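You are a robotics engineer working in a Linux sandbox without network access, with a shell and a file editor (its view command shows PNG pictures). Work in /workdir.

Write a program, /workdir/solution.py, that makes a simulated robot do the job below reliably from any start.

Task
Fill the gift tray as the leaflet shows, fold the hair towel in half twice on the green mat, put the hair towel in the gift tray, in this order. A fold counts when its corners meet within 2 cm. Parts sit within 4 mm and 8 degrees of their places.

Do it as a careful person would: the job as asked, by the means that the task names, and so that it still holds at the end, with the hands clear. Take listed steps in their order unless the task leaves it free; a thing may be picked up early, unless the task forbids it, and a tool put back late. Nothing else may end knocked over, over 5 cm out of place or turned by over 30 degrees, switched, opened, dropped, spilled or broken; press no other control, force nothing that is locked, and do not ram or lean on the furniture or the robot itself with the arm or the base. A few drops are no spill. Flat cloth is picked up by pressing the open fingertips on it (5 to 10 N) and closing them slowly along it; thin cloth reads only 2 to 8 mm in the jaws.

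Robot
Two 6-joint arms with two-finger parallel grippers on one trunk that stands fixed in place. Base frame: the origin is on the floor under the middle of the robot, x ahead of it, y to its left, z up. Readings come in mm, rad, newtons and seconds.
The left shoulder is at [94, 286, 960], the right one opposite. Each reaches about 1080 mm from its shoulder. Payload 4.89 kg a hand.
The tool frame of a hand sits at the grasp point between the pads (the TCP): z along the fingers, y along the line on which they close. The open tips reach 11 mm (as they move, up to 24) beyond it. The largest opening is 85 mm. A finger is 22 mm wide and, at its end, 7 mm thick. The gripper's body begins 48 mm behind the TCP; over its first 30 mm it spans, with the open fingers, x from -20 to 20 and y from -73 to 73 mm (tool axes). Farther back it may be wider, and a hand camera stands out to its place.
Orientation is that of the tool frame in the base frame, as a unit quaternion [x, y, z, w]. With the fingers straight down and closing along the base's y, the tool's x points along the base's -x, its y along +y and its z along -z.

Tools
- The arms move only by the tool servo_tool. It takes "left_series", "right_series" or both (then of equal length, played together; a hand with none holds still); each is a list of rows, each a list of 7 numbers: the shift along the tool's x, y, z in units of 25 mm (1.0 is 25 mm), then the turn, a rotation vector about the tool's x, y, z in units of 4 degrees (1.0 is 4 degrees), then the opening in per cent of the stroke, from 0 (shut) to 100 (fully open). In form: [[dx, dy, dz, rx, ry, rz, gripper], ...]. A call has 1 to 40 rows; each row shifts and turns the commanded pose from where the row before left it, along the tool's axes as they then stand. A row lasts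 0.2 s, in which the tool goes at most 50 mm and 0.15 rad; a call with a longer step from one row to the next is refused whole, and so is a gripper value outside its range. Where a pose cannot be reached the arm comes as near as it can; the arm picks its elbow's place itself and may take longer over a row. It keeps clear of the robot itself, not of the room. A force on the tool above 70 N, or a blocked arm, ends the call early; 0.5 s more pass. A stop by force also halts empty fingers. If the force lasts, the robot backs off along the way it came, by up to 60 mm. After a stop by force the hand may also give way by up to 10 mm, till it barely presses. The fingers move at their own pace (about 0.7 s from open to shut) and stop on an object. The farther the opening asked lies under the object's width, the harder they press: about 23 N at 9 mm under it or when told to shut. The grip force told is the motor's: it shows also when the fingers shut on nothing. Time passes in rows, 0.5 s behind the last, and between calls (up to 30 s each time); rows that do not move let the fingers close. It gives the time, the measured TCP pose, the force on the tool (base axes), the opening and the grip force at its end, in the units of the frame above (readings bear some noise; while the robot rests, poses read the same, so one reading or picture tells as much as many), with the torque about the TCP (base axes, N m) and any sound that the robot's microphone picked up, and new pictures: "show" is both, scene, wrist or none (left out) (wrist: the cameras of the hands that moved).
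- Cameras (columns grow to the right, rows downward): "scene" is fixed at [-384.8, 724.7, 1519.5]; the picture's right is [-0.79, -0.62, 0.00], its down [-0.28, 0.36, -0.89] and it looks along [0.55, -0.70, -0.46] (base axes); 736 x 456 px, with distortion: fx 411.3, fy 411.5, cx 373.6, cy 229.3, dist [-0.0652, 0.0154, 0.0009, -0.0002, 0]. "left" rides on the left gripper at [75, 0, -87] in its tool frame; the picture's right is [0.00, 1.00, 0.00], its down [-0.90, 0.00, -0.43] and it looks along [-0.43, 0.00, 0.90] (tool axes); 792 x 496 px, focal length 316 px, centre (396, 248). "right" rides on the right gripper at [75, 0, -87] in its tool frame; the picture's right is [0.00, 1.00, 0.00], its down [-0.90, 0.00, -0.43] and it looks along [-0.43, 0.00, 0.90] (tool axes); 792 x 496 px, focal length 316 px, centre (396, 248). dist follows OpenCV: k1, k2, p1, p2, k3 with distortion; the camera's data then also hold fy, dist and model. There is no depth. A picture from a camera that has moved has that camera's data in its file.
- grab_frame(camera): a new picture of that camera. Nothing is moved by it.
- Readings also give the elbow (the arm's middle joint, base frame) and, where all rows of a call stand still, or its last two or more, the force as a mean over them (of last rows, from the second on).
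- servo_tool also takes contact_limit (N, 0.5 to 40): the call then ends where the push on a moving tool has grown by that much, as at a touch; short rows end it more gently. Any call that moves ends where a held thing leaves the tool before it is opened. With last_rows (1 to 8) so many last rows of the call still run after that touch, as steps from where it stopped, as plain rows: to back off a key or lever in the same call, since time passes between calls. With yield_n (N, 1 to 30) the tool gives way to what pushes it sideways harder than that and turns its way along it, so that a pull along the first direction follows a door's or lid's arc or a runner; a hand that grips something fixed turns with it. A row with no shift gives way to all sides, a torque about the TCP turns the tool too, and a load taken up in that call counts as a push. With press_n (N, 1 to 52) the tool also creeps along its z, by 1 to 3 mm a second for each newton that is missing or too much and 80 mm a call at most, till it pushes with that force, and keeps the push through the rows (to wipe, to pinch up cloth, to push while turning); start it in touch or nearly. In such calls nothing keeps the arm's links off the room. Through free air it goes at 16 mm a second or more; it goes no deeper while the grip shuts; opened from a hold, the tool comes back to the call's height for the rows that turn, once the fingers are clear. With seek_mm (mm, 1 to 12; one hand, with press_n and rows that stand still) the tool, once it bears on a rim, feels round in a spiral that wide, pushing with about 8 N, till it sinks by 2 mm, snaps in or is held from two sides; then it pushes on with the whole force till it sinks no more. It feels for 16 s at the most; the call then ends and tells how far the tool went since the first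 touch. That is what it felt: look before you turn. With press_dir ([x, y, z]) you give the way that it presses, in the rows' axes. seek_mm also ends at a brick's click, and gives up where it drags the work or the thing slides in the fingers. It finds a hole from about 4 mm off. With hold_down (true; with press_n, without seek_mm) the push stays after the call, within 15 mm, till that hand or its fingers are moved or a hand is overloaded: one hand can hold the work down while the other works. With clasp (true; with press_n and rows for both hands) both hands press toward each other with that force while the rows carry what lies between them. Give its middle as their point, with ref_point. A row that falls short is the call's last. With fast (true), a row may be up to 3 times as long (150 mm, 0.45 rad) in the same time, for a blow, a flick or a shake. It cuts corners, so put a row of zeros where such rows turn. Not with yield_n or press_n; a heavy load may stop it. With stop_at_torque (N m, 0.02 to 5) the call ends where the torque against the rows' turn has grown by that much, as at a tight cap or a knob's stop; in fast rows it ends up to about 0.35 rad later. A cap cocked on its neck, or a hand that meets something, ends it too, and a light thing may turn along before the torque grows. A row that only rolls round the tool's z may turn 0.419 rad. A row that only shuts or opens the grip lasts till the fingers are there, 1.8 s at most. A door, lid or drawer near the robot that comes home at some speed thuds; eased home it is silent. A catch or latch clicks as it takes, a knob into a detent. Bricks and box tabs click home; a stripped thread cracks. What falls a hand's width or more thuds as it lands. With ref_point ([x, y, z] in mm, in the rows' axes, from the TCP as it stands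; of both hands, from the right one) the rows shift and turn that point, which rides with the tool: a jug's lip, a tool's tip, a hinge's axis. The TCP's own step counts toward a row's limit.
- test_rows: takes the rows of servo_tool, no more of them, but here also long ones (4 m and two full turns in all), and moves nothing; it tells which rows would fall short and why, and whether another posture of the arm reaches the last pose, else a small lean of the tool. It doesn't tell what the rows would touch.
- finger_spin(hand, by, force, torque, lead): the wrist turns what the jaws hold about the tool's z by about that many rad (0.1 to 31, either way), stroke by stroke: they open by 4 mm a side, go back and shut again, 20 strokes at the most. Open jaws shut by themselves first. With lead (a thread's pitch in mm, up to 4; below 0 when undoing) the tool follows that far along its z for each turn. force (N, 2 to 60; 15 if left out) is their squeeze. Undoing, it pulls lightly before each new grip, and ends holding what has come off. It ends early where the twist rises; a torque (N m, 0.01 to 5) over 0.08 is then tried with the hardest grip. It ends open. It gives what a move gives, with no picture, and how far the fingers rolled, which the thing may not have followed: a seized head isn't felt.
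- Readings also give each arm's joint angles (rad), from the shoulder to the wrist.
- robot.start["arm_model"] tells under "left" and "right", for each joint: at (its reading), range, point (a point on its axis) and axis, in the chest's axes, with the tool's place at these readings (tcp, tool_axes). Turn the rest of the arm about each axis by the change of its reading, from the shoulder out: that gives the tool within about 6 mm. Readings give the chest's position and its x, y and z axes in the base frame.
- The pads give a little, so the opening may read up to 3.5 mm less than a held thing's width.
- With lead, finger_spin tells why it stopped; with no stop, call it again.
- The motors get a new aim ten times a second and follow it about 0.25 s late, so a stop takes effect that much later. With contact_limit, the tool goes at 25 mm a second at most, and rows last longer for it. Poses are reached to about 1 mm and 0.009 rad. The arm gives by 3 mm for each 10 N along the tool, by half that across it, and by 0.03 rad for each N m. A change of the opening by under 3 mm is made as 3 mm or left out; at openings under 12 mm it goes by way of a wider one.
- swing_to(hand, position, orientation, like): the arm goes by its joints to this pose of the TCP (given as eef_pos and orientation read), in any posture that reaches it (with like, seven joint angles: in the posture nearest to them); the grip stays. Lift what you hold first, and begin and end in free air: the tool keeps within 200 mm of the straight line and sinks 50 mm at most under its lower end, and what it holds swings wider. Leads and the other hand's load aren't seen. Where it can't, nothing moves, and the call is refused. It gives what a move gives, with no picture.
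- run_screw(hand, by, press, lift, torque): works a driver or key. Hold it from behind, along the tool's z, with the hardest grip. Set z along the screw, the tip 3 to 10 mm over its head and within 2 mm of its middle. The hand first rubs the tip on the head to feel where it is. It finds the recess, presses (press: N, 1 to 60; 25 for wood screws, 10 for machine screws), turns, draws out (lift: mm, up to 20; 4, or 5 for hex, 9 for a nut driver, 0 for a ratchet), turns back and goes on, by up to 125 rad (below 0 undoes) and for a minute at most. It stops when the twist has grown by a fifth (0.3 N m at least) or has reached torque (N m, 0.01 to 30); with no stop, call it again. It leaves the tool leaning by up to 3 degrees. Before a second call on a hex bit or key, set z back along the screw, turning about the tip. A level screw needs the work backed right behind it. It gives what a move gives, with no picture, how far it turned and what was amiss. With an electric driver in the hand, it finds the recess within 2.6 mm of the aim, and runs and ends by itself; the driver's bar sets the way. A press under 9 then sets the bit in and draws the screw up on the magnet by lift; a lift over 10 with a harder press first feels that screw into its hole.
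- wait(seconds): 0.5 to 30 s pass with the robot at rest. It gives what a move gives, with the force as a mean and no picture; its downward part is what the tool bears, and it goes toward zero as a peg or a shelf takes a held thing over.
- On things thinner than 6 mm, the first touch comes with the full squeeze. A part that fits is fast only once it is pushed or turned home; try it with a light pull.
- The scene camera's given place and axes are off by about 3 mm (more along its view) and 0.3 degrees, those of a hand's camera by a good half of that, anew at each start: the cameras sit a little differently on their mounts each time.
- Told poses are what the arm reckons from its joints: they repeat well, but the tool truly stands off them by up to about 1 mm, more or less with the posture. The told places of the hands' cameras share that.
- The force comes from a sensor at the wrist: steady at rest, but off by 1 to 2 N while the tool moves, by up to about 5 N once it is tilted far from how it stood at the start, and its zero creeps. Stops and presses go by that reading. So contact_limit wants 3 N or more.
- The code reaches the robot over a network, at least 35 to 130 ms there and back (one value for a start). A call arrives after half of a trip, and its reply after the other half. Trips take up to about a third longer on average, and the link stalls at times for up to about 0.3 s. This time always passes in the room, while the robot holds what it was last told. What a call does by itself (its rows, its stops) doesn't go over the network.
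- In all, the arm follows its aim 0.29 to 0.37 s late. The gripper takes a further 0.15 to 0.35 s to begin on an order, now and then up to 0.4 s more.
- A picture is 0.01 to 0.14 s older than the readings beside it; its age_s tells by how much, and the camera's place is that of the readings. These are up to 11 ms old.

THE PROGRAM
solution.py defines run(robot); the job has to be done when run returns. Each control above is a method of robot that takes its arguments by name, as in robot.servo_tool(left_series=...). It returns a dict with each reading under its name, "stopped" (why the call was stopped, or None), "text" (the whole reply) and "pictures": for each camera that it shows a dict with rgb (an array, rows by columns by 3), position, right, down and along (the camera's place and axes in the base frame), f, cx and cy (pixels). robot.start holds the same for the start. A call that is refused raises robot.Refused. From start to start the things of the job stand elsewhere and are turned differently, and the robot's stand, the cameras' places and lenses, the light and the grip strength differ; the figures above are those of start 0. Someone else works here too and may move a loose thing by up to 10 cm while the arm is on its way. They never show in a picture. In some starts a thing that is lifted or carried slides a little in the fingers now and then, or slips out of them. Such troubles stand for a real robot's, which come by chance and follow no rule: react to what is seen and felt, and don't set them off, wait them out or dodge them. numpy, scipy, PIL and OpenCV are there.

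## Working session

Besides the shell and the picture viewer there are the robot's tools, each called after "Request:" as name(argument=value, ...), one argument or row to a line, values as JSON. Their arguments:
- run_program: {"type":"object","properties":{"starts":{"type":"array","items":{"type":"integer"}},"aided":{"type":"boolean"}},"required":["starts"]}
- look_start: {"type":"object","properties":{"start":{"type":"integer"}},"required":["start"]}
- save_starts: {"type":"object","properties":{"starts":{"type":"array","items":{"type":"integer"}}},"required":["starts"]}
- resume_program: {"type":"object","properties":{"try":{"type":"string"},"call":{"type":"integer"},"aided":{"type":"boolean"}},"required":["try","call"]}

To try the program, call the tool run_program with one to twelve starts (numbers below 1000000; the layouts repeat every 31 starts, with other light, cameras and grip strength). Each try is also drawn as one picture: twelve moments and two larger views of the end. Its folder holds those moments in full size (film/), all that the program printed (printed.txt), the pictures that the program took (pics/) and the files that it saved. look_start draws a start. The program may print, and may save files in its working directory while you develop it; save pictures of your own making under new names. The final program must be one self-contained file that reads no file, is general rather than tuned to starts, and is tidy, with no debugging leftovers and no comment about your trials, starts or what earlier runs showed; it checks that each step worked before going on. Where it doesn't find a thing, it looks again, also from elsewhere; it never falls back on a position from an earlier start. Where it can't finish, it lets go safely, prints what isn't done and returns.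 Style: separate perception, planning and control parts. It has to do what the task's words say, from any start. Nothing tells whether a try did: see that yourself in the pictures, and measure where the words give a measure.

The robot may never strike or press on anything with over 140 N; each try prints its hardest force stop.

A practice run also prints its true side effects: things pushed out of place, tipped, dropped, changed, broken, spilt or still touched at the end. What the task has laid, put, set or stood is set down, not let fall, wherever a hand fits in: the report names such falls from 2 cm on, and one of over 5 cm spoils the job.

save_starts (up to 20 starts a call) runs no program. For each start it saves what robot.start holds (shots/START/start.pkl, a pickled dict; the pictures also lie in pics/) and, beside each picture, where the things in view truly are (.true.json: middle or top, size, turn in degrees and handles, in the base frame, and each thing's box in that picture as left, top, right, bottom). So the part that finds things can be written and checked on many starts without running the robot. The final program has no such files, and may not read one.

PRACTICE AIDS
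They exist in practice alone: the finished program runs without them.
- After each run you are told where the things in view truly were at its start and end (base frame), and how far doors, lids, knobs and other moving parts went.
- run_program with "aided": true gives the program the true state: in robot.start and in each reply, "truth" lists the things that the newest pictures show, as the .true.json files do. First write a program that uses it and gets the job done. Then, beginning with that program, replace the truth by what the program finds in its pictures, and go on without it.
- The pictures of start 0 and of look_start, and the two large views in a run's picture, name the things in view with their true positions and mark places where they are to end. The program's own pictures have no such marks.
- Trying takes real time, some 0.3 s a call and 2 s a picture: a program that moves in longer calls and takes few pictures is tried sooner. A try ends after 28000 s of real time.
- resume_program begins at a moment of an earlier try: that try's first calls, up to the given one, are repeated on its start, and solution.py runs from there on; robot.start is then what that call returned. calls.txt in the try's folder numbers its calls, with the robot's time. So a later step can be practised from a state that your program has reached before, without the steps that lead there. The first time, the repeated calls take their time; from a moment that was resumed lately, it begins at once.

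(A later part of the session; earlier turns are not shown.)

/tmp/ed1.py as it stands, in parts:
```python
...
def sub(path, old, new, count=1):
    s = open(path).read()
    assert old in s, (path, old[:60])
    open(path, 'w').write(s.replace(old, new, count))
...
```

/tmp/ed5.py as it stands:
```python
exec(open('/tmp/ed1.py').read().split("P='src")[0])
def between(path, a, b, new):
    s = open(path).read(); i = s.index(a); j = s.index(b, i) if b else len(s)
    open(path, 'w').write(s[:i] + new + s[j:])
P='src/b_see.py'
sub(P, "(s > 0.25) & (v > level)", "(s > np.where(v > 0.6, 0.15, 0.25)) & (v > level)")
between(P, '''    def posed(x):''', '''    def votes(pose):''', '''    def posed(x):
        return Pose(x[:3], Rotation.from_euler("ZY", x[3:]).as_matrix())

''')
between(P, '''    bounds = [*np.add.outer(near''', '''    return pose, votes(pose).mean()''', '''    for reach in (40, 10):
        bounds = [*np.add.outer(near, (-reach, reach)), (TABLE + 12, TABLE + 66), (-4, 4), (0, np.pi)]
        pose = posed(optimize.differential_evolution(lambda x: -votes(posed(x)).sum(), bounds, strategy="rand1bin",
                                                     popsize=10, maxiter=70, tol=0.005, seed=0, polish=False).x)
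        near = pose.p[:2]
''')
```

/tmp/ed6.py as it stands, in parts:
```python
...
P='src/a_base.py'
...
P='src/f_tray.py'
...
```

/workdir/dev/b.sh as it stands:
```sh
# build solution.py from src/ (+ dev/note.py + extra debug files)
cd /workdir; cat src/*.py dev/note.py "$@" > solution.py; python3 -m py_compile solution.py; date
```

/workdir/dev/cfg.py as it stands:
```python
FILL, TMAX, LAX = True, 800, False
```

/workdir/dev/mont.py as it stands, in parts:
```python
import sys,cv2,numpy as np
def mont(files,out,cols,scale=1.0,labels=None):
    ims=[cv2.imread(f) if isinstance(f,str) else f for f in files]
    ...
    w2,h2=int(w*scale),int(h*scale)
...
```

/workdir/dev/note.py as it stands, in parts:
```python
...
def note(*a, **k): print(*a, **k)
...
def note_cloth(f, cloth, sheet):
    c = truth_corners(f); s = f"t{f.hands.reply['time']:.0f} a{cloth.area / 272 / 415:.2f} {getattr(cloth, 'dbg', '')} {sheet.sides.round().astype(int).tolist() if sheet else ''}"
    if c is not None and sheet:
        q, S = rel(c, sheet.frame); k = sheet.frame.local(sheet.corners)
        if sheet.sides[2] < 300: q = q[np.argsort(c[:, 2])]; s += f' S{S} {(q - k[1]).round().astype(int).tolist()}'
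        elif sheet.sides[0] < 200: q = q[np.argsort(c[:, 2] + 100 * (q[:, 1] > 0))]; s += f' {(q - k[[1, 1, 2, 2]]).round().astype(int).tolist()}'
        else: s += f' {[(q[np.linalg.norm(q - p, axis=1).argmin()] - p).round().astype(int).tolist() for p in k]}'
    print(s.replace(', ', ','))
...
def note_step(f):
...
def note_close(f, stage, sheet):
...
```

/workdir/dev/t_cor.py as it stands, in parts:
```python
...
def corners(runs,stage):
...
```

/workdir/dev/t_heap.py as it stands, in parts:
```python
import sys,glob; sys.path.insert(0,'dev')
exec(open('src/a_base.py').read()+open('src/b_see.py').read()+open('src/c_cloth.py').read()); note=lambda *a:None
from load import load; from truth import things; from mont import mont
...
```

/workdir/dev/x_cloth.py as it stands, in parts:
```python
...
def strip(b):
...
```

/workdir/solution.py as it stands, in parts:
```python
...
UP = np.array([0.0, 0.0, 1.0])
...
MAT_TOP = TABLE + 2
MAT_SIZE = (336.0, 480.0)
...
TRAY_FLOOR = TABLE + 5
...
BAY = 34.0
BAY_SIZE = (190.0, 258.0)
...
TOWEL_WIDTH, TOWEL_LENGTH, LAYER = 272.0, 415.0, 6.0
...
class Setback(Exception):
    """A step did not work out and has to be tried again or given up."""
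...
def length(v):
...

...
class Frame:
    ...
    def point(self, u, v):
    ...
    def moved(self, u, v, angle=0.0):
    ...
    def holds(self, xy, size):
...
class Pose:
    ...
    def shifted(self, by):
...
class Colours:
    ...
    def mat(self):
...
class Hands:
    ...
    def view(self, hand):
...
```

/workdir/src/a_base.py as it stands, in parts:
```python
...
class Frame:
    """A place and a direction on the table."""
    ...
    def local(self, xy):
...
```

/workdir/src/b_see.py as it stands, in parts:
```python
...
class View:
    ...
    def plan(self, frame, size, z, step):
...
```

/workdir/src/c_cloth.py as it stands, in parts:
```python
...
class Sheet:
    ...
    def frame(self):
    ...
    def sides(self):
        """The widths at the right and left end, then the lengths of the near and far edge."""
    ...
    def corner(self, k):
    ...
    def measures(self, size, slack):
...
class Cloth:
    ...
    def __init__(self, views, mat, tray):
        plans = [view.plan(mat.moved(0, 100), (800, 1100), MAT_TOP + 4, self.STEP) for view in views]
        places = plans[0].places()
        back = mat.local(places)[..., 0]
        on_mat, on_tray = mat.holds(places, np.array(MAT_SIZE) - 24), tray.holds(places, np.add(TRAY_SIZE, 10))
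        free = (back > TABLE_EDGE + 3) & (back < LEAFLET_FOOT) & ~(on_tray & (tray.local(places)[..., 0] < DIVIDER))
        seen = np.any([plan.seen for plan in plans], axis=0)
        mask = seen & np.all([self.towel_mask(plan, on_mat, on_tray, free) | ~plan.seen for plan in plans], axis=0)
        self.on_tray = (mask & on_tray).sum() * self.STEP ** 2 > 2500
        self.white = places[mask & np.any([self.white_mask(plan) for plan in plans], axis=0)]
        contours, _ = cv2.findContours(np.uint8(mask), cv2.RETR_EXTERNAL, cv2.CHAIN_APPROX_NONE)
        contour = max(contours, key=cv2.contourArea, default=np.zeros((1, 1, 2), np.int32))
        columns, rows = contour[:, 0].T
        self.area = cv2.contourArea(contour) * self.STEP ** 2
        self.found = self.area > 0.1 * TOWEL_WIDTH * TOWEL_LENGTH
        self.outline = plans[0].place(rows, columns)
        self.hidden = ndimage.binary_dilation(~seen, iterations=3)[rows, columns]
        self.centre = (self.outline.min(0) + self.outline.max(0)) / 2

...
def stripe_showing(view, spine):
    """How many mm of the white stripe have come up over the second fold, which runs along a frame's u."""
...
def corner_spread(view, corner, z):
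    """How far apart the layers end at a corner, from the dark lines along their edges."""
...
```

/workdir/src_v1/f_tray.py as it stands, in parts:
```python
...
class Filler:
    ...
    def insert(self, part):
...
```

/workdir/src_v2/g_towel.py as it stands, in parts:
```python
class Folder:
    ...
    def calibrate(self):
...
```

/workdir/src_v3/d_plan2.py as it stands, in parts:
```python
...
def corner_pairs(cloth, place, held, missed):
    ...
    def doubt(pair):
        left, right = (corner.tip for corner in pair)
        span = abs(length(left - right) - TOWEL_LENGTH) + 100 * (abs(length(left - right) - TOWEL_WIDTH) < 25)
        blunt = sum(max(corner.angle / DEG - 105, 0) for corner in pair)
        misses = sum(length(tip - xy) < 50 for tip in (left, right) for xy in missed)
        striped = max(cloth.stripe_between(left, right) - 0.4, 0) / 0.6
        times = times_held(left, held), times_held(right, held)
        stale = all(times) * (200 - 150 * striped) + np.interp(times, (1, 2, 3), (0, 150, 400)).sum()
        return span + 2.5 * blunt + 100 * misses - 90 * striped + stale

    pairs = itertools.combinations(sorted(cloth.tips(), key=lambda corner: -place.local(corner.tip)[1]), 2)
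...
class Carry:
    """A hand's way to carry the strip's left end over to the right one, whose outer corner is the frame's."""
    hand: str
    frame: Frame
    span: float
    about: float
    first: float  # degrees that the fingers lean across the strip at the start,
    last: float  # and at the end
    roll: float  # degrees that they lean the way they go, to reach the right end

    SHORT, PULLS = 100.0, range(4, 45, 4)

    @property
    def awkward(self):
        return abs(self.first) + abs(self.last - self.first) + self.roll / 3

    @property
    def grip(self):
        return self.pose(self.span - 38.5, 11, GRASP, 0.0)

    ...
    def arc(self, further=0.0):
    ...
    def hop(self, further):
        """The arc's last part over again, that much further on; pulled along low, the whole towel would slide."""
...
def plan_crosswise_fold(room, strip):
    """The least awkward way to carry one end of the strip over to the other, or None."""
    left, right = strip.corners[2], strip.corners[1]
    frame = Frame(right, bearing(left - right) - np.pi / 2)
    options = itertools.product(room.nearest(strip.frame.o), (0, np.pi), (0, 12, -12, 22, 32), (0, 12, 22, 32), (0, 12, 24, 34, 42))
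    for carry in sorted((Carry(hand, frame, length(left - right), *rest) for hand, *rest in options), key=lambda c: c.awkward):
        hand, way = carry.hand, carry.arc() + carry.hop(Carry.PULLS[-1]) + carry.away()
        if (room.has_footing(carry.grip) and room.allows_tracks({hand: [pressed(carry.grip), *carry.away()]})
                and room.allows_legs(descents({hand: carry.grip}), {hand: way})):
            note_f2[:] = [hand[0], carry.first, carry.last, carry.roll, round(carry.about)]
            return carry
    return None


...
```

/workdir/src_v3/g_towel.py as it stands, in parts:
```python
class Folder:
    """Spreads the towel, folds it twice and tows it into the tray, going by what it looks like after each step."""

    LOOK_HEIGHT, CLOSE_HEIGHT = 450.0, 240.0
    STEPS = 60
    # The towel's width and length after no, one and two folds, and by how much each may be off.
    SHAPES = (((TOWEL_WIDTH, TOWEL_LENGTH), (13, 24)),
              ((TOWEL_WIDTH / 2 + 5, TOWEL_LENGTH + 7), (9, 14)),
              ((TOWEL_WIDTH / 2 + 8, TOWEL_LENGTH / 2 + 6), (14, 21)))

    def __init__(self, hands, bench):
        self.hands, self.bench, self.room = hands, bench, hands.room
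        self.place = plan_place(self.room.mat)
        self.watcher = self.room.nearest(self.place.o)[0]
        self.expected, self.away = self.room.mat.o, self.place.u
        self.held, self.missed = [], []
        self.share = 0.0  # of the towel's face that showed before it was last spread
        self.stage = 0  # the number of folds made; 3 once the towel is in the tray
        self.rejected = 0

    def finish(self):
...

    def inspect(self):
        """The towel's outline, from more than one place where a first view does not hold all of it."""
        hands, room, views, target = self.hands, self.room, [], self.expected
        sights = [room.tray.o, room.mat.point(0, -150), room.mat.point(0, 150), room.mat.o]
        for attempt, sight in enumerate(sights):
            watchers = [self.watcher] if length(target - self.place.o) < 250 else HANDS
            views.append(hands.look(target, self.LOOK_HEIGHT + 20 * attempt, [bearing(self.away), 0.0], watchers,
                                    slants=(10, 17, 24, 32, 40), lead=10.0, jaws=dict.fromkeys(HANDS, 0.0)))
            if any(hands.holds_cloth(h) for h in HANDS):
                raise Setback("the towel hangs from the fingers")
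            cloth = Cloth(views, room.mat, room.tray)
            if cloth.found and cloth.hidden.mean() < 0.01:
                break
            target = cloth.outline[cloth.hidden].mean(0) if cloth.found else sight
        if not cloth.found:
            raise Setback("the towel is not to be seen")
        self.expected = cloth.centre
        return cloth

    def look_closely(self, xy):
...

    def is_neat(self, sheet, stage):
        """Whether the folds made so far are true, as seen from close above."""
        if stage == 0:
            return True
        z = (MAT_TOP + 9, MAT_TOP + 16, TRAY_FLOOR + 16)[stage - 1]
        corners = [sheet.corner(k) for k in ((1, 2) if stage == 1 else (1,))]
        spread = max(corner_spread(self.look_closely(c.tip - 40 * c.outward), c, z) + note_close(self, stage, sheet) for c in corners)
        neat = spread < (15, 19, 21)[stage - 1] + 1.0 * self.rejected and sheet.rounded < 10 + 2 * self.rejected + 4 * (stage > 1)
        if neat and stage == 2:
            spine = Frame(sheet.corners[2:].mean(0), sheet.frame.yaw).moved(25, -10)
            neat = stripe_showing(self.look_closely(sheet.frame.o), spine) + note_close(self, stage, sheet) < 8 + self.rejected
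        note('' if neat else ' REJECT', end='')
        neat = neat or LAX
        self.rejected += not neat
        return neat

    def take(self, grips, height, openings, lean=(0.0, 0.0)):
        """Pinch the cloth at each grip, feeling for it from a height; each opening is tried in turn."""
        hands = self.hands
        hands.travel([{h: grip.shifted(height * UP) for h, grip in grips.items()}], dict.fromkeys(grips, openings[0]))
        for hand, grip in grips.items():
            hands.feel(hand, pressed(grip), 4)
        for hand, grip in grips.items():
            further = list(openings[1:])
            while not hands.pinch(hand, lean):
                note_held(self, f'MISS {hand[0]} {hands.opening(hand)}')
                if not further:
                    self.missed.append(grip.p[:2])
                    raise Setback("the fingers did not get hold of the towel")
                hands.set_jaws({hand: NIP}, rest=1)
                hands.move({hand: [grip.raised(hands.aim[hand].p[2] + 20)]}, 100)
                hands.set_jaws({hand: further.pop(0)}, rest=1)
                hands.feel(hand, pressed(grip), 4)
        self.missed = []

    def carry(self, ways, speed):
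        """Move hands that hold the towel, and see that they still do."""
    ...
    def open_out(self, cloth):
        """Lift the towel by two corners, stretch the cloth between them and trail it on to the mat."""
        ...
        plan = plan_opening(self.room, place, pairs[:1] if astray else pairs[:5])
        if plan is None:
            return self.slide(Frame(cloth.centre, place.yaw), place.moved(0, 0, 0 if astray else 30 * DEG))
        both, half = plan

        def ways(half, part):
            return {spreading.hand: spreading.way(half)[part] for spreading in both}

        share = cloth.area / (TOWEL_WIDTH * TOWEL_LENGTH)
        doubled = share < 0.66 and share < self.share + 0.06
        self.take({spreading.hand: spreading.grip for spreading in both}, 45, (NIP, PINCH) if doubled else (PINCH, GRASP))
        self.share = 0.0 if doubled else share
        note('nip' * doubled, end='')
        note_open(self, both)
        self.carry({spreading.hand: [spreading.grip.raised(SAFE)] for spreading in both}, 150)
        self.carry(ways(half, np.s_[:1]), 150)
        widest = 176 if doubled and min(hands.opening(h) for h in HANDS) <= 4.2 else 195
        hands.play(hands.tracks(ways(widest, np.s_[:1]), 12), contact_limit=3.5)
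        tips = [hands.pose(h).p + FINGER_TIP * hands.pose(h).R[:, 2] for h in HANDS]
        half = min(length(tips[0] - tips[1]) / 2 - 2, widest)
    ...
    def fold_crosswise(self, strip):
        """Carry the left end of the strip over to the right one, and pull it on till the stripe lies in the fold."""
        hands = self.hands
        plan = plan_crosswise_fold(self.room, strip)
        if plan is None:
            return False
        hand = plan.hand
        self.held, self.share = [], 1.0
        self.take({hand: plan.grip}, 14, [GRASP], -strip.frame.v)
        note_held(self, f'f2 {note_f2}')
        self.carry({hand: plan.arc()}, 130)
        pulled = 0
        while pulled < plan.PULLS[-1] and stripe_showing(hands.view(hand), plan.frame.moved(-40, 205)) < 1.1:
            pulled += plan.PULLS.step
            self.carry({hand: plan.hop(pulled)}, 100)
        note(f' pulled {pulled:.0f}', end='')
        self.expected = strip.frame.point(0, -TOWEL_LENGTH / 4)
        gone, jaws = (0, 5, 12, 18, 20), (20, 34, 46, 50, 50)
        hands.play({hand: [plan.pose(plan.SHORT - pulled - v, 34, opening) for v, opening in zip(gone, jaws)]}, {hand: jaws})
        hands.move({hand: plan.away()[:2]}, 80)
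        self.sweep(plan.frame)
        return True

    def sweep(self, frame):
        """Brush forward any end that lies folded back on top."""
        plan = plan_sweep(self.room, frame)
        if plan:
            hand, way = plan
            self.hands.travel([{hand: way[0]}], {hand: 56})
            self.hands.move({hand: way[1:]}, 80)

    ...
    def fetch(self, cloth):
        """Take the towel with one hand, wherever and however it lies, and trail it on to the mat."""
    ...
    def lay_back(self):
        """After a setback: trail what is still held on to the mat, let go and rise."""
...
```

```bash
cd /workdir && rm -f view/a.png && cat > dev/t_cor4.py <<'EOF'
import sys; sys.path.insert(0,'dev')
from t_cor import *
ims=[];Ls=[]
for st in (1,2,3):
  for name,v,S,K,c,z in corners(sys.argv[1].split(','),st):
    if name not in sys.argv[2:]: continue
    F=Frame(K.tip-55*K.outward,S.frame.yaw); P=v.plan(F,(150,150),z,0.4); im=np.clip(P.rgb,0,255).astype(np.uint8)[::-1,::-1,::-1].copy()
    for k,p in enumerate(c): cv2.circle(im,tuple(((75-F.local(p)[::-1])*2.5).round().astype(int)),3,(0,0,255),1)
    ims.append(im); Ls.append(name); print(name,c.round().tolist())
mont(ims,'view/a.png',4,1.0,Ls)
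EOF
python3 dev/t_cor4.py '052*' 784.5 782.6 782.8 783.4; grep -n "" runs/052_start784/printed.txt | tail -12 | cut -c1-400; grep -n "" runs/052_start782/printed.txt | tail -8 | cut -c1-400
```

```text
784.5 [[811.0, 130.0, 745.0], [818.0, 122.0, 749.0], [819.0, -289.0, 745.0], [782.0, -282.0, 745.0]]
782.6 [[851.0, -336.0, 745.0], [850.0, -326.0, 754.0], [838.0, -300.0, 745.0], [847.0, -306.0, 748.0]]
782.8 [[934.0, 177.0, 748.0], [936.0, 190.0, 758.0], [925.0, 215.0, 748.0], [928.0, 207.0, 752.0]]
783.4 [[923.0, 294.0, 748.0], [923.0, 281.0, 756.0], [925.0, 291.0, 762.0], [926.0, 304.0, 767.0]]
7:  open+1 [(2,32),(1,28)] [5.9, 7.1];  half 152 [4.3, 6.5];t295 a0.84 (8,22) [236,280,348,363] [[32,41],[-46,-3],[-3,-1],[1,0]]
8:  open-1 [(3,32),(0,24)] [4.3, 6.8];  half 139 [4.3, 6.5];t336 a0.90  
9:  open+1 [(2,38),(1,30)] [5.3, 5.9];  half 170 [4.7, 4.0];t382 a1.00 (12,11) [274,275,416,398] [[3,5],[-1,1],[0,2],[15,-17]]
10: F1 (-25,-25,0,(1.0,8,8,0),(1.0,8,8,0))  f1 [4.3, 7.1];t420 a0.53 (6,12) [144,141,419,428] [[-10,15],[-3,4],[-5,-9],[-10,-2]]
11: e0,8#0 e10,0#1  f2 ['r', 0, 0, 0, 0] [9.6]; w1.2 pulled 0t457 a0.27 (6,6) [143,145,212,218] S14 [[-12,15],[-3,4],[-5,6],[-9,17]]
12: e5,13#2 w3.5#3 tow l0,10,35  spine l [9.6];t494 a0.28 (8,8) [150,139,211,219] S24 [[-17,13],[-12,1],[-9,14],[-11,25]]
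13: e0,22#4 REJECT  MISS l 2.8 [2.8];  fetch [8.7];t539 a0.28  
14:  open+1 [(0,109),(3,18)] [13.3, 11.5];  half 87 [12.1, 3.7];t584 a0.32  
15:  MISS r 0.0 [8.4];nip  open-1 [(0,32),(3,30)] [6.8, 4.3];  half 173 [4.3, 4.3];t643 a0.92 (6,21) [270,220,385,407] [[3,7],[0,4],[-5,11],[23,6]]
16:  open+1 [(1,31),(2,31)] [7.1, 8.4];  half 168 [6.5, 6.8];t695 a1.01 (4,9) [275,278,422,404] [[2,5],[0,5],[-4,2],[1,-2]]
17: F1 (-22,-26,0,(1.0,8,8,0),(1.0,8,8,0))  f1 [7.1, 5.9];t741 a0.52 (7,16) [138,140,416,422] [[-38,12],[0,5],[-11,1],[-4,-7]]
18: e0,0#5 e10,0#6  f2 ['r', 0, 0, 0, 0] [9.6]; w0.0 w0.0 w0.0 w0.0 w0.0 w0.0 w0.1 w0.0 w0.0 w0.0 w0.0 pulled 44TIME UP
11:  open+1 [(0,34),(3,33)] [7.2, 6.4];  half 163 [6.7, 4.5];t517 a1.00 (3,9) [277,265,417,397] [[1,1],[-1,-2],[8,1],[2,0]]
12: F1 (3,-26,0,(1.0,8,8,0),(1.0,8,8,0))  f1 [7.2, 5.1];t558 a0.52 (7,12) [142,137,417,426] [[-10,10],[-2,4],[-2,0],[-2,-7]]
13: e0,0#2 e17,0#3 REJECTnip  open+1 [(0,26),(2,24)] [7.2, 6.7];  half 174 [3.2, 3.2];t607 a0.99 (5,12) [274,275,417,403] [[2,-1],[1,-3],[2,-6],[2,0]]
14: F1 (-4,-3,0,(1.0,8,8,0),(1.0,8,8,0))  f1 [4.0, 4.0];t640 a0.52 (4,13) [141,138,419,423] [[-9,8],[0,2],[0,0],[-2,-7]]
15: e0,0#4 e16,0#5  f2 ['r', 0, 0, 0, 0] [8.8]; w0.0 w0.0 w0.0 w0.0 w0.0 w0.0 w0.0 w0.0 w0.1 w0.1 w0.1 pulled 44t708 a0.29 (7,6) [143,144,222,227] S38 [[-2,1],[-15,37],[-6,31],[-3,11]]
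16: e0,16#6 w4.1#7 tow l0,0,35  spine l [15.2];t745 a0.30 (8,10) [150,136,225,228] S39 [[-9,-5],[-19,33],[-16,25],[-7,8]]
17: e18,16#8 REJECT  MISS l 1.6 [1.6];  fetch [8.0];t795 a0.32 (10,35) 
18:  open-1 [(0,74),(1,89)] [8.3, 11.2];  half 97 [6.4, 8.8];TIME UP
```

View /workdir/view/a.png

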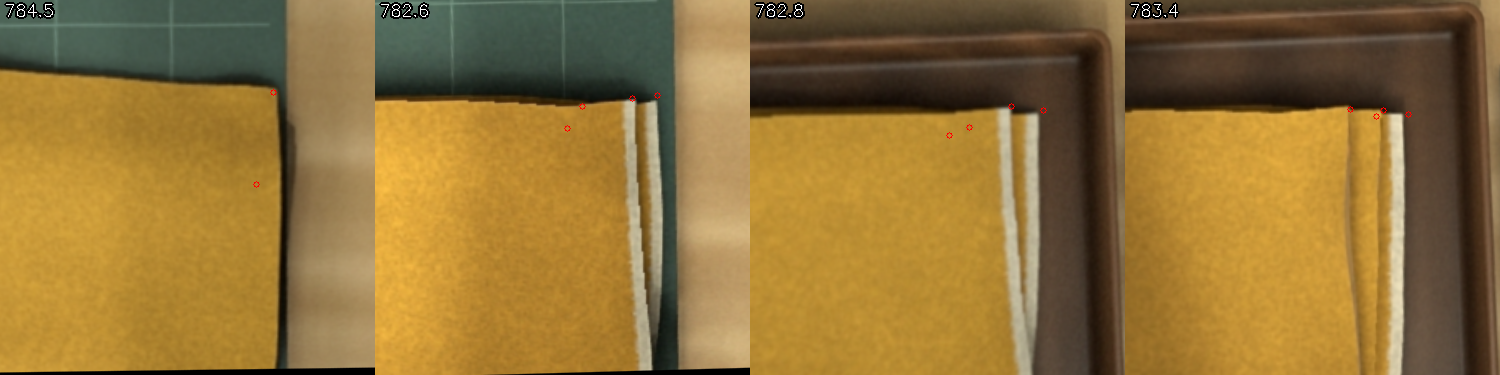

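```bash
cd /workdir && cat > /tmp/ed7.py <<'EOF'
exec(open('/tmp/ed5.py').read().split("P='src/b_see")[0])
P='src/c_cloth.py'
sub(P, '''        self.area = cv2.contourArea(contour) * self.STEP ** 2
        self.found = self.area > 0.1 * TOWEL_WIDTH * TOWEL_LENGTH
''', '''        self.share = cv2.contourArea(contour) * self.STEP ** 2 / (TOWEL_WIDTH * TOWEL_LENGTH)  # of the open towel's area
        self.found = self.share > 0.1
''')
sub('dev/note.py', "cloth.area / 272 / 415", "cloth.share")
P='src/d_plan2.py'
sub(P, '''        return span + 2.5 * blunt + 100 * misses - 90 * striped + stale
''', '''        return span + 2.5 * blunt + 100 * misses + stale - (90 + 600 * max(cloth.share - 0.65, 0)) * striped
''')
sub(P, '''    SHORT, PULLS = 100.0, range(4, 45, 4)
''', '''    SHORT, HOP, FARTHEST = 100.0, 4.0, 43.0
''')
sub(P, "carry.hop(Carry.PULLS[-1])", "carry.hop(Carry.FARTHEST)")
P='src/g_towel.py'
sub(P, "(13, 24)),", "(13, 36)),")
between(P, '''        self.rejected = 0
''', '''    def inspect(self):''', '''        self.rejected = 0  # folds that were found untrue
        self.fruitless = 0  # grows with the steps that have led to no fold

    def finish(self):
        """Go on till the towel lies folded in the tray."""
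        corners = self.room.mat.corners(np.array(MAT_SIZE) - 120)
        spot = min(corners, key=lambda xy: length(xy - self.room.arms[self.watcher].base[:2]))
        self.hands.calibrate(self.watcher, spot, self.LOOK_HEIGHT)
        for _ in range(self.STEPS):
            try:
                note_step(self)
                if self.step():
                    return
            except Setback as setback:
                print(f"Trying again: {setback}")
                self.fruitless += 2
                self.lay_back()
        raise Setback("the towel did not come to lie folded in the tray")

    def step(self):
        """Do what the towel's present shape calls for; True once it lies neatly in the tray."""
        cloth = self.inspect()
        sheet = cloth.sheet(self.away)
        note_cloth(self, cloth, sheet)
        folds = next((k for k, shape in enumerate(self.SHAPES[:self.stage + 1]) if sheet and sheet.measures(*shape)), None)
        if cloth.on_tray:
            in_bay = folds == 2 and self.room.tray.moved(BAY, 0).holds(sheet.corners, np.add(BAY_SIZE, 24)).all()
            if in_bay and self.is_neat(sheet, 3):
                return True
        elif folds is not None and self.is_neat(sheet, folds):
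            if (self.fold_lengthwise, self.fold_crosswise, self.stow)[folds](sheet):
                self.stage, self.fruitless = folds + 1, 0
                return False
        bundled, self.stage = self.stage > 0 and cloth.share < 0.4, 0
        if bundled or cloth.on_tray or self.fruitless >= (14 if cloth.share > 0.8 else 10):
            self.fruitless = 0
            self.fetch(cloth)
        else:
            self.fruitless += 1
            self.open_out(cloth)
        return False

''')
between(P, '''    def is_neat(self, sheet, stage):''', '''    def take(self''', '''    def is_neat(self, sheet, stage):
        """Whether the towel lies flat and the folds made so far are true, as seen from close above."""
        leeway = 0.5 * self.rejected
        neat = sheet.rounded < (13, 10, 14, 14)[stage] + 4 * leeway and (stage < 2 or sheet.sides[2] < TOWEL_LENGTH / 2 + 11 + leeway)
        if neat and stage > 0:
            z, limit = ((MAT_TOP + 9, 13.5), (MAT_TOP + 16, 15), (TRAY_FLOOR + 16, 15.5))[stage - 1]
            corners = [sheet.corner(k) for k in ((1, 2) if stage == 1 else (1,))]
            neat = all(corner_spread(self.look_closely(c.tip - 40 * c.outward), c, z) + note_close(self, stage, sheet) < limit + leeway for c in corners)
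        if neat and stage == 2:
            spine = Frame(sheet.corners[2:].mean(0), sheet.frame.yaw).moved(25, -10)
            neat = stripe_showing(self.look_closely(sheet.frame.o), spine) + note_close(self, stage, sheet) < 8 + 2 * leeway
        note('' if neat else ' REJECT', end='')
        self.rejected += stage > 0 and not neat
        return neat

''')
sub(P, '''        share = cloth.area / (TOWEL_WIDTH * TOWEL_LENGTH)
        doubled = share < 0.66 and share < self.share + 0.06
''', '''        doubled = cloth.share < min(0.66, self.share + 0.06)
''')
sub(P, "self.share = 0.0 if doubled else share", "self.share = 0.0 if doubled else cloth.share")
between(P, '''        pulled = 0
''', '''        self.expected = strip.frame.point(0, -TOWEL''', '''        pulled = self.pull_over(plan)
        note(f' pulled {pulled:.0f}', end='')
''')
sub(P, '''    def sweep(self, frame):''', '''    def pull_over(self, plan):
        """Pull the carried end on till the stripe comes up over the fold; how far that was."""
        hand, spine = plan.hand, plan.frame.moved(-40, 205)
        for pulled in np.arange(0, plan.FARTHEST, plan.HOP):
            if pulled:
                self.carry({hand: plan.hop(pulled)}, 100)
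            showing = stripe_showing(self.hands.view(hand), spine)
            if showing > 2.5:
                return pulled
            if showing > 1.1:
                self.carry({hand: plan.hop(pulled + 3)}, 100)
                return pulled + 3
        self.stage = 0
        self.carry({hand: plan.arc()[::-1] + [plan.grip.shifted(10 * UP)]}, 130)
        raise Setback("the towel's layers have parted")

    def sweep(self, frame):''')
EOF
python3 /tmp/ed7.py && sed -i 's/FILL, TMAX, LAX = True, 800, False/FILL, TMAX = True, 900/' dev/cfg.py && bash dev/b.sh dev/cfg.py dev/x2.py && grep -n "area\b" solution.py dev/dry.py dev/fake.py | head; cat dev/dry.py | head -60
```

```text
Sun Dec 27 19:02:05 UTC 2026
solution.py:524:        self.share = cv2.contourArea(contour) * self.STEP ** 2 / (TOWEL_WIDTH * TOWEL_LENGTH)  # of the open towel's area
dev/dry.py:35:    area=40000
dev/dry.py:40:    area=100000
"""towel steps on a fake robot, ideal shapes, all layouts"""
import sys,time,os; sys.path.insert(0,'dev')
from fake import Fake; from truth import things
exec(open('solution.py').read())
Fake.grab_frame=lambda s,camera: {**s.st,'pictures':s.start['pictures']}
Hands.view=lambda s,h:None; stripe_showing=lambda *a:0; view_shift=lambda *a:None; Bench.look_at_tray=lambda s,*a:None
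HOLD=set()
Hands.pinch=lambda s,h,l:(s.set_jaws({h:0}),True)[1]
Hands.feel=lambda s,h,g,l,speed=25: s.move({h:[g.shifted(float(os.environ.get("FEEL",5))*UP)]})
log=[]; note_held=lambda f,t:log.append(t); note=lambda *a,**k:log.append(''.join(map(str,a)).replace(' ',''))
tl=lambda R:round(np.degrees(np.arccos(min(1,-R[2,2]))))
note_open=lambda f,b:log.append(f'o{b[0].sense:+.0f}'+'/'.join(f'{tl(x.grip.R)},{tl(x.axes)}' for x in b))
_look=Hands.look
def look(s,*a,**k):
    _look(s,*a,**k); h='l'; 0 and log.append(f"L{h[0]}{np.degrees(np.arccos(min(1,-s.aim[h].R[2,2]))):.0f}")
Hands.look=look
WHY=[]
_al=Room.allows
def why(s,poses,spare):
    for h,p in poses.items():
        if s.body(h,p,spare) is None:
            tag=f"{h[0]}{p.p.round().astype(int).tolist()}"; m,s.mat=s.mat,None; b=s.body(h,p,spare); s.mat=m
            if b is not None:
                e=s.RADII[:,None]-s.clearance(b); return f'{tag} obstacle seg{e.max(1).argmax()} by {e.max():.0f}'
            r=s.arms[h].solve(p)
            return tag+(' reach' if r is None or r[0][2]<.17+.04*spare else ' cam' if (p.p+p.R@[75,0,-95])[2]<TABLE+54 else f' joint/knuckle{r[0].round(1)}')
    B=[s.body(h,p,spare) for h,p in poses.items()]; g=np.linalg.norm(B[0][:,None,:,None]-B[1][None,:,None,:],axis=-1).min((2,3))-s.RADII[:,None]-s.RADII
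    return f'gap{"".join(h[0] for h in poses)}{[int(x) for x in np.unravel_index(g.argmin(),g.shape)]}{g.min():.0f} '+str([p.p.round().astype(int).tolist()+[tl(p.R),round(bearing(-p.R[:,0])/DEG)] for p in poses.values()])
def al(s,p,spare=0.):
    ok=_al(s,p,spare)
    if not ok and V: WHY.append(why(s,p,spare))
    return ok
Room.allows=al
class C:
    area=40000
    def __init__(s,c,m=None): s.c=c; s.m=m; s.centre=(c.min(0)+c.max(0))/2
    stripe_between=lambda s,a,b:0
    def tips(s): m=s.c.mean(0) if s.m is None else s.m; return [Corner(p,np.array([heading(bearing(m-p)+a) for a in(-.7,.7)]),1.5) for p in s.c]
class S2:
    area=100000
    def __init__(s,W,ks): s.t=[Sheet(W.corners((272,415))).corner(k) for k in ks]; s.centre=W.o
    stripe_between=lambda s,a,b:0
    def tips(s): return s.t
done=set(); V=os.environ.get('V')
def main(i):
    T=things(i); m=T.get('green mat') or dict(top=[855,175],yaw=0); M=Frame(np.array(m['top'][:2],float),m['yaw']*DEG+np.pi/2)
    r=Fake(i); hands=Hands(r,Room(r.start)); b=Bench(hands); hands.room.mat=M; hands.room.tray=M.moved(55,390); hands.room.filled=True; t=time.time(); WHY.clear()
    f=Folder(hands,b); W=f.place; log.clear()
    full=(*M.o,M.yaw) not in done; done.add((*M.o,M.yaw))
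    def see(xy): hands.look(xy,450,[bearing(f.away)],[f.watcher],slants=(10,17,24,32,40),lead=10)
    heap=np.array(T['hair towel']['own_corners'])[1:,:2]; St={}
    _slide=f.slide
    def slide(a,b): _slide(a,b); St['to']=b; St['by']=b.o-a.o
    f.slide=slide
    def again(fn,arg,nxt):
        St.clear(); fn(arg)
        if St: see(f.expected); arg=nxt(St.copy()); St.clear(); fn(arg); assert not St,'slid twice'
        return arg
    def cl(F,size):
        c=Cloth.__new__(Cloth); k=F.corners(size); c.outline=np.vstack([np.linspace(k[i],k[(i+1)%4],100,endpoint=False) for i in range(4)]); c.hidden=np.zeros(400,bool); c.centre=F.o; return c
```

```bash
cd /workdir && sed -i 's/    area=40000/    share=0.35/; s/    area=100000/    share=0.9/; s/stripe_showing=lambda \*a:0;/_sc=itertools.cycle([0]*10+[1.5]); stripe_showing=lambda *a:next(_sc);/' dev/dry.py && sed -n 60,100p dev/dry.py && time python3 dev/dry.py 0 3 17 20 2>&1 | cut -c1-300
```

```text
        c=Cloth.__new__(Cloth); k=F.corners(size); c.outline=np.vstack([np.linspace(k[i],k[(i+1)%4],100,endpoint=False) for i in range(4)]); c.hidden=np.zeros(400,bool); c.centre=F.o; return c
    def fetch(F,size):
        t=time.time(); f.fetch(cl(F,size)); h=min(HANDS,key=lambda h:hands.aim[h].p[2]); log.append(f'fetch{h[0]}{W.local(hands.aim[h].p).round().astype(int).tolist()}{time.time()-t:.0f}s')
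    def close(F,size,stage):
        for k in ((1,2) if stage==1 else (1,)):
            c=Sheet(F.corners(size)).corner(k); f.look_closely(c.tip-40*c.outward)
        f.look_closely(F.o)
    def folds():
        assert f.fold_lengthwise(Sheet(W.corners((272,415)))),'no f1'; F=Frame(f.expected,bearing(f.away)); see(F.o); close(F,(140,420),1)
        WHY.clear(); assert f.fold_crosswise(Sheet(F.corners((140,420)))),'no f2'; see(f.expected); close(F.moved(0,-102),(140,215),2); St['P']=F.moved(0,-102)
        WHY.clear(); assert f.stow(Sheet(F.moved(0,-102).corners((140,215)))),'no stow'
        B=hands.room.tray.moved(BAY,0); hands.look(B.o,450,[bearing(f.away),0.],HANDS,slants=(10,17,24,32,40),lead=10); close(B,(140,215),3); fetch(B,(140,215)); fetch(St['P'],(140,215))
    def back(h):
        pl=plan_opening(hands.room,W,corner_pairs(S2(W,(0,3)),W,[],[]))[0]; hands.travel([{x.hand:x.way(170)[0] for x in pl}],{h:0,other_hand(h):30})
        f.lay_back(); assert all(length(hands.aim[x].p-hands.room.rest(x).p)<5 for x in HANDS),'not at rest'
    steps=[lambda:see(M.o),lambda:again(f.open_out,C(heap),lambda s:C(heap+s['by']))]
    if full: steps=steps+[lambda:see(W.o),lambda:f.open_out(C(np.array([W.point(130,205),W.point(130,-205),W.point(-110,90),W.point(-110,-90)]))),lambda:see(W.o),
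        lambda:f.open_out(S2(W,(0,3))),lambda:f.open_out(S2(W,(1,2))),folds,lambda:back('left'),lambda:back('right')]
    bad=False
    for k,s in enumerate(steps):
        WHY.clear()
        try: s()
        except (Setback,AssertionError,TypeError) as e: log.append(f'\n   <<{k} {str(e)[:14]}: {[w for w in WHY if '[480' not in w][:1]} .. {WHY[-1:]}>>'); bad=True
    if full or bad: print(i,M.o,round(M.yaw/DEG),M.local(W.o).round(),' '.join(x for x in log if x and x[:4] not in('open','half','f1') and x[0]!='L').replace("'",'').replace(', ',','),f'{time.time()-t:.0f}s',flush=True)
if __name__=='__main__':
    for i in map(int,sys.argv[1:]) if sys.argv[1:] else range(31): main(i)
0 [ 775. -155.] 0 [18.  0.] o-10,32/14,20 nip o+114,20/0,20 o-10,32/0,20 o+114,20/0,20 F1(28,-26,0,(1.0,8,8,0),(1.0,8,8,0)) f2 [r,0,0,0,0] pulled43 towl0,0,35 spine l fetch fetchl[-28,-168]0s fetch fetchr[0,190]0s 7s
3 [855. 175.] 90 [16. 62.] o+10,20/0,20 nip o-114,20/0,44 o-114,20/0,44 o+114,20/14,20 F1(97,36,90,(0.8,-8,-24,180),(1.0,16,8,0)) f2 [l,0,0,24,0] pulled43 towr16,0,35 spine r fetch fetchl[0,-190]0s fetch fetchl[-26,-182]0s 16s
17 [855.  75.] 90 [16. 62.] slide l [-146.   22.] 0 o+10,20/0,20 nip o-114,32/0,32 o-126,32/0,32 o+126,20/14,20 F1(81,28,90,(0.4,-16,-32,180),(1.0,8,8,0)) f2 [l,0,0,34,0] pulled43 towr0,0,35 spine r fetch fetchl[0,-190]0s fetch fetchl[0,-190]0s 16s
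20 [ 799. -269.] 45 [32. -0.] o-126,44/14,44 nip o+10,20/26,20 o-10,20/0,44 o+10,20/26,20 F1(-8,0,0,(1.0,8,8,0),(1.0,0,0,0)) f2 [r,0,0,12,0] pulled43 towl0,0,35 spine l fetch fetchr[0,-190]0s fetch fetchr[-23,204]0s 12s
real	0m50.081s
user	0m49.934s
sys	0m0.077s
```

Request:
run_program(
  starts=[784,789,809,823,826,811,813,816,819,825,829,835],
  aided=true,
)

```text
start 784: the program ran to its end; ended at 906 s after 322 calls; force stops 0; side effects: none; picture: runs/053_start784/film.png
truly, at the start (base frame, mm): mini shampoo middle [624.0, 458.0, 782.0], turned 112.0 degrees; mini conditioner middle [636.0, 375.0, 782.0], turned 97.0 degrees; mini shower gel middle [652.0, 308.0, 782.0], turned -173.0 degrees; wrapped soap middle [624.0, 241.0, 760.0], turned 2.0 degrees; hair towel middle [753.0, -51.0, 764.0], its own corners [[742.0, -62.0, 745.0], [849.0, -164.0, 747.0], [834.0, 73.0, 745.0], [660.0, 89.0, 745.0]], 33% lying open; green mat top [775.0, -55.0, 742.0], turned -90.0 degrees; gift tray top [864.0, 335.0, 745.0], turned 180.0 degrees; gift tray middle [830.0, 335.0, 757.0], turned 180.0 degrees
truly, at the end (base frame, mm): mini shampoo middle [732.0, 432.0, 787.0], turned 112.0 degrees; mini conditioner middle [732.0, 374.0, 787.0], turned 97.0 degrees; mini shower gel middle [732.0, 317.0, 787.0], turned -172.0 degrees; wrapped soap middle [732.0, 244.0, 765.0], turned 0.0 degrees; hair towel middle [751.0, -45.0, 750.0], its own corners [[646.0, -234.0, 752.0], [862.0, -124.0, 747.0], [754.0, 129.0, 745.0], [592.0, 110.0, 743.0]], 61% lying open; green mat top [775.0, -55.0, 742.0], turned -90.0 degrees; gift tray top [864.0, 335.0, 745.0], turned 180.0 degrees; red mailer left inner wall middle [733.0, -461.0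, 741.0], turned to -0.0 degrees (shut 90.0, open 0.0); red mailer left wall top middle [733.0, -490.0, 741.0], turned to -0.0 degrees (shut 90.0, open 0.0); gift tray middle [830.0, 335.0, 757.0], turned 180.0 degrees; red mailer left outer wall middle [733.0, -520.0, 741.0], turned to -0.0 degrees (shut 90.0, open 0.0); red mailer left back ear middle [809.0, -528.0, 741.0], turned to 0.0 degrees (shut 90.0, open 0.0); red mailer left lid wing middle [888.0, -539.0, 741.0], turned to 0.0 degrees (shut 90.0, open 0.0); red mailer middle [733.0, -635.0, 741.0], turned -90.0 degrees
truly, parts that move: red mailer left front ear turns from 90 (shut) to 0 (open) degrees: -0 at the start, -0 to -0 on the way, -0 at the end; red mailer front wall turns from 90 (shut) to 0 (open) degrees: 0 at the start, 0 to 0 on the way, 0 at the end; red mailer left inner wall turns from 90 (shut) to 0 (open) degrees: -0 at the start, -0 to -0 on the way, -0 at the end; red mailer left wall top turns from 90 (shut) to 0 (open) degrees: -0 at the start, -0 to -0 on the way, -0 at the end; red mailer left outer wall turns from 90 (shut) to 0 (open) degrees: -0 at the start, -0 to -0 on the way, -0 at the end; red mailer left back ear turns from 90 (shut) to 0 (open) degrees: 0 at the start, 0 to 0 on the way, 0 at the end; red mailer left lid wing turns from 90 (shut) to 0 (open) degrees: 0 at the start, 0 to 0 on the way, 0 at the end; red mailer back wall turns from 90 (shut) to 0 (open) degrees: -0 at the start, -0 to -0 on the way, -0 at the end
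 sham [-0.5, -0.8] cond [-0.8, -0.5] show [-0.5, 0.2] soap [-0.4, -1.7]t115 a0.35  
  open-1 [(3,30),(1,29)] [6.8, 5.6];  half 184 [6.5, 3.1];t167 a0.56  
  open+1 [(2,31),(1,28)] [4.7, 5.6];  half 161 [4.3, 5.6];t211 a0.98 (5,25) 
  open-1 [(3,33),(0,14)] [6.8, 7.1];  half 177 [6.5, 4.3];t259 a0.99 (8,26) 
  open+1 [(2,38),(1,30)] [7.8, 5.9];  half 173 [4.3, 4.3];t309 a1.01 (3,10) [276,269,420,390] [[0,3],[-1,4],[6,-4],[0,0]]
 F1 (-24,-26,0,(1.0,8,8,0),(1.0,8,8,0))  f1 [7.8, 5.9];t353 a0.53 (7,13) [145,141,420,428] [[-9,14],[-2,5],[-10,1],[-3,-9]]
 e0,0#0 e8,0#1  f2 ['r', 0, 0, 0, 0] [9.3]; w4.5 pulled 0t389 a0.27 (5,5) [142,145,208,219] S12 [[-7,16],[0,6],[-5,5],[-7,11]]
 e0,4#2 w8.2#3 REJECT  MISS r 0.0 [];  fetch [16.1];t428 a0.23 (21,12) [140,157,154,221] S53 [[5,199],[2,166],[-4,213],[-13,216]]
  open-1 [(3,117),(0,142)] [8.4, 16.4];  half 93 [7.1, 6.8];t474 a0.23 (12,29) 
  MISS l 1.2 [1.2];nip  open+1 [(2,23),(0,116)] [6.8, 3.1];  half 171 [5.6, 2.8];t544 a0.50  
  open-1 [(2,29),(1,31)] [6.8, 6.5];  half 167 [7.1, 6.5];t592 a0.56  
  open+1 [(2,30),(0,30)] [7.1, 6.5];  half 192 [4.3, 4.3];t642 a0.60  
  MISS r 0.0 [4.0];nip  open-1 [(3,3),(0,31)] [4.0, 4.7];  half 174 [2.5, 4.7];t694 a0.90 (6,22) [240,274,364,406] [[-2,1],[-3,-10],[-4,-1],[-6,-4]]
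  open+1 [(2,35),(1,30)] [8.1, 4.7]; STOP step:1694>open_out:1789>carry:1755>move:1279 stopped in row 4 (left hand): the held thing left the tool; the comman {'l': ([905, 102, 831], [-0.0, 0.0, 0.0]), 'r': ([887, -252, 830], [0.0, 0.0, 1.0])}
Trying again: stopped in row 4 (left hand): the held thing left the tool; the commanded pose is now the measured one
t750 a0.36  
nip  open+1 [(1,19),(3,81)] [3.7, 8.4];  half 174 [3.1, 4.3];t794 a0.61  
  open+1 [(0,31),(3,46)] [4.3, 10.5];  half 185 [4.3, 10.5];t839 a0.39  
  fetch [3.7];t869 a0.32  
  open-1 [(2,31),(0,27)] [6.8, 8.7];  half 153 [5.6, 8.1];TIME UP

start 789: the program ran to its end; ended at 505 s after 224 calls; force stops 0; side effects: none; picture: runs/053_start789/film.png
truly, at the start (base frame, mm): mini shampoo middle [626.0, 559.0, 782.0], turned 121.0 degrees; mini conditioner middle [663.0, 484.0, 782.0], turned -95.0 degrees; mini shower gel middle [636.0, 400.0, 782.0], turned -89.0 degrees; wrapped soap middle [633.0, 334.0, 760.0], turned 175.0 degrees; hair towel middle [780.0, -56.0, 764.0], its own corners [[768.0, -62.0, 745.0], [902.0, -133.0, 746.0], [844.0, 59.0, 745.0], [637.0, 51.0, 745.0]], 35% lying open; green mat top [775.0, 45.0, 742.0], turned -90.0 degrees; gift tray top [864.0, 435.0, 745.0], turned 180.0 degrees; gift tray middle [830.0, 435.0, 757.0], turned 180.0 degrees
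truly, at the end (base frame, mm): mini shampoo middle [733.0, 533.0, 787.0], turned 123.0 degrees; mini conditioner middle [733.0, 474.0, 787.0], turned -95.0 degrees; mini shower gel middle [732.0, 417.0, 787.0], turned -89.0 degrees; wrapped soap middle [733.0, 344.0, 765.0], turned 180.0 degrees; hair towel middle [863.0, 454.0, 757.0], its own corners [[926.0, 345.0, 749.0], [931.0, 361.0, 748.0], [921.0, 360.0, 767.0], [928.0, 356.0, 759.0]], 26% lying open; green mat top [775.0, 45.0, 742.0], turned -90.0 degrees; red mailer left front ear middle [656.0, -428.0, 741.0], turned to -0.0 degrees (shut 90.0, open 0.0); red mailer front wall middle [655.0, -535.0, 741.0], turned to 0.0 degrees (shut 90.0, open 0.0); red mailer right front ear middle [656.0, -643.0, 741.0], turned to -0.0 degrees (shut 90.0, open 0.0); red mailer left outer wall middle [733.0, -420.0, 741.0], turned to -0.0 degrees (shut 90.0, open 0.0); red mailer left wall top middle [733.0, -390.0, 741.0], turned to -0.0 degrees (shut 90.0, open 0.0); red mailer middle [733.0, -535.0, 741.0], turned -90.0 degrees; red mailer left inner wall middle [733.0, -361.0, 741.0], turned to -0.0 degrees (shut 90.0, open 0.0)
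truly, parts that move: red mailer left front ear turns from 90 (shut) to 0 (open) degrees: -0 at the start, -0 to -0 on the way, -0 at the end; red mailer front wall turns from 90 (shut) to 0 (open) degrees: 0 at the start, 0 to 0 on the way, 0 at the end; red mailer left outer wall turns from 90 (shut) to 0 (open) degrees: -0 at the start, -0 to -0 on the way, -0 at the end; red mailer left wall top turns from 90 (shut) to 0 (open) degrees: -0 at the start, -0 to -0 on the way, -0 at the end; red mailer left inner wall turns from 90 (shut) to 0 (open) degrees: -0 at the start, -0 to -0 on the way, -0 at the end; red mailer left back ear turns from 90 (shut) to 0 (open) degrees: 0 at the start, 0 to 0 on the way, 0 at the end; red mailer left lid wing turns from 90 (shut) to 0 (open) degrees: 0 at the start, 0 to 0 on the way, 0 at the end; red mailer lid turns from 90 (shut) to 0 (open) degrees: -0 at the start, -0 to -0 on the way, -0 at the end
 STOP persist:1441>put_in:1511>set_down:1553>move:1279 stopped in row 8 (left hand): the held thing left the tool; the comman {'l': ([707, 539, 864], [-0.0, -0.0, 0.0]), 'r': ([480, -460, 1080], [-1.0, -0.0, -0.0])}
Trying again: stopped in row 8 (left hand): the held thing left the tool; the commanded pose is now the measured one
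 0 [-164.0, 115.0] near 2 ([0, -1, 0], 0)
 sham [1.3, 1.3] cond [0.9, -0.3] show [0.1, 0.5] soap [0.6, -0.7]t142 a0.36  
  open-1 [(3,32),(1,29)] [6.4, 8.1];  half 191 [4.8, 6.4];t197 a0.62  
  open+1 [(3,30),(0,34)] [4.5, 4.5];  half 172 [3.9, 4.5];t240 a0.63  
 STOP step:1694>open_out:1785>take:1742>pinch:1367 stopped in row 8 (right hand): the held thing left the tool; the comma {'l': ([917, -15, 775], [-1.0, -0.0, 3.0]), 'r': ([677, -174, 770], [-1.0, -1.0, 2.0])}
nip  open+1 [(2,39),(1,33)] [3.9, 4.8];Trying again: the towel slipped from the fingers
t285 a0.44 (15,40) 
  open-1 [(2,21),(1,73)] [5.3, 9.2];  half 165 [5.3, 8.7];t324 a0.87  
  open-1 [(2,36),(1,23)] [6.7, 6.4];  half 173 [4.5, 3.1];t372 a0.98 (6,10) [271,273,401,419] [[-4,3],[-3,3],[-1,0],[-2,-3]]
 F1 (-21,-11,0,(1.0,8,8,0),(1.0,8,8,0))  f1 [5.9, 6.7];t416 a0.52 (10,14) [137,139,418,431] [[-4,4],[-1,19],[-11,4],[-1,-12]]
 e0,0#0 e13,0#1  f2 ['l', 0, 0, 24, 0] [10.9]; w3.0 pulled 0t452 a0.27 (9,6) [144,146,209,218] S14 [[-7,4],[-4,17],[-6,8],[-14,13]]
 e7,8#2 w7.5#3 tow l0,0,35  spine l [9.2];t491 a0.27 (9,6) [142,142,203,221] S17 [[-3,16],[-8,0],[-6,11],[-13,15]]
 e6,13#4Done.

start 809: the program ran to its end; ended at 924 s after 337 calls; force stops 0; side effects: none; picture: runs/053_start809/film.png
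truly, at the start (base frame, mm): mini shampoo middle [336.0, 19.0, 782.0], turned -123.0 degrees; mini conditioner middle [392.0, 36.0, 782.0], turned -1.0 degrees; mini shower gel middle [477.0, 52.0, 782.0], turned 20.0 degrees; wrapped soap middle [572.0, 36.0, 760.0], turned -25.0 degrees; hair towel middle [873.0, 177.0, 766.0], its own corners [[881.0, 167.0, 745.0], [936.0, 310.0, 752.0], [815.0, 239.0, 781.0], [762.0, 43.0, 745.0]], 30% lying open; gift tray top [465.0, 264.0, 745.0], turned -90.0 degrees; gift tray middle [465.0, 230.0, 757.0], turned -90.0 degrees; gift leaflet middle [732.0, 516.0, 873.0], turned 11.0 degrees
truly, at the end (base frame, mm): hair towel middle [805.0, 196.0, 746.0], its own corners [[940.0, -9.0, 743.0], [666.0, -5.0, 743.0], [662.0, 393.0, 743.0], [903.0, 392.0, 743.0]], 95% lying open; green mat top [855.0, 175.0, 742.0], turned 0.0 degrees; gift tray top [465.0, 267.0, 745.0], turned -90.0 degrees; gift leaflet middle [732.0, 516.0, 873.0], turned 11.0 degrees; gift tray middle [465.0, 233.0, 757.0], turned -90.0 degrees
truly, parts that move: red mailer left inner wall turns from 90 (shut) to 0 (open) degrees: -0 at the start, -0 to -0 on the way, -0 at the end; red mailer left back ear turns from 90 (shut) to 0 (open) degrees: 0 at the start, 0 to 0 on the way, 0 at the end; red mailer left lid wing turns from 90 (shut) to 0 (open) degrees: 0 at the start, 0 to 0 on the way, 0 at the end; red mailer left outer wall turns from 90 (shut) to 0 (open) degrees: -0 at the start, -0 to -0 on the way, -0 at the end; red mailer left front ear turns from 90 (shut) to 0 (open) degrees: -0 at the start, -0 to -0 on the way, -0 at the end; red mailer back wall turns from 90 (shut) to 0 (open) degrees: -0 at the start, -0 to -0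 on the way, -0 at the end; red mailer left wall top turns from 90 (shut) to 0 (open) degrees: -0 at the start, -0 to -0 on the way, -0 at the end; red mailer lid turns from 90 (shut) to 0 (open) degrees: -0 at the start, -0 to -0 on the way, -0 at the end
 sham [2.3, -0.2] cond [2.1, 0.5] show [1.8, 0.2] soap [1.9, 2.4]t122 a0.30  
  open-1 [(1,31),(3,35)] [8.8, 4.1];  half 192 [6.5, 4.1];t171 a0.59  
  open+1 [(0,29),(3,43)] [6.5, 8.8];  half 160 [6.0, 8.0];t217 a0.83  
  MISS r 2.7 [4.4, 2.7];  open-1 [(1,31),(2,25)] [4.4, 8.3];  half 164 [4.1, 5.6];t267 a0.66  
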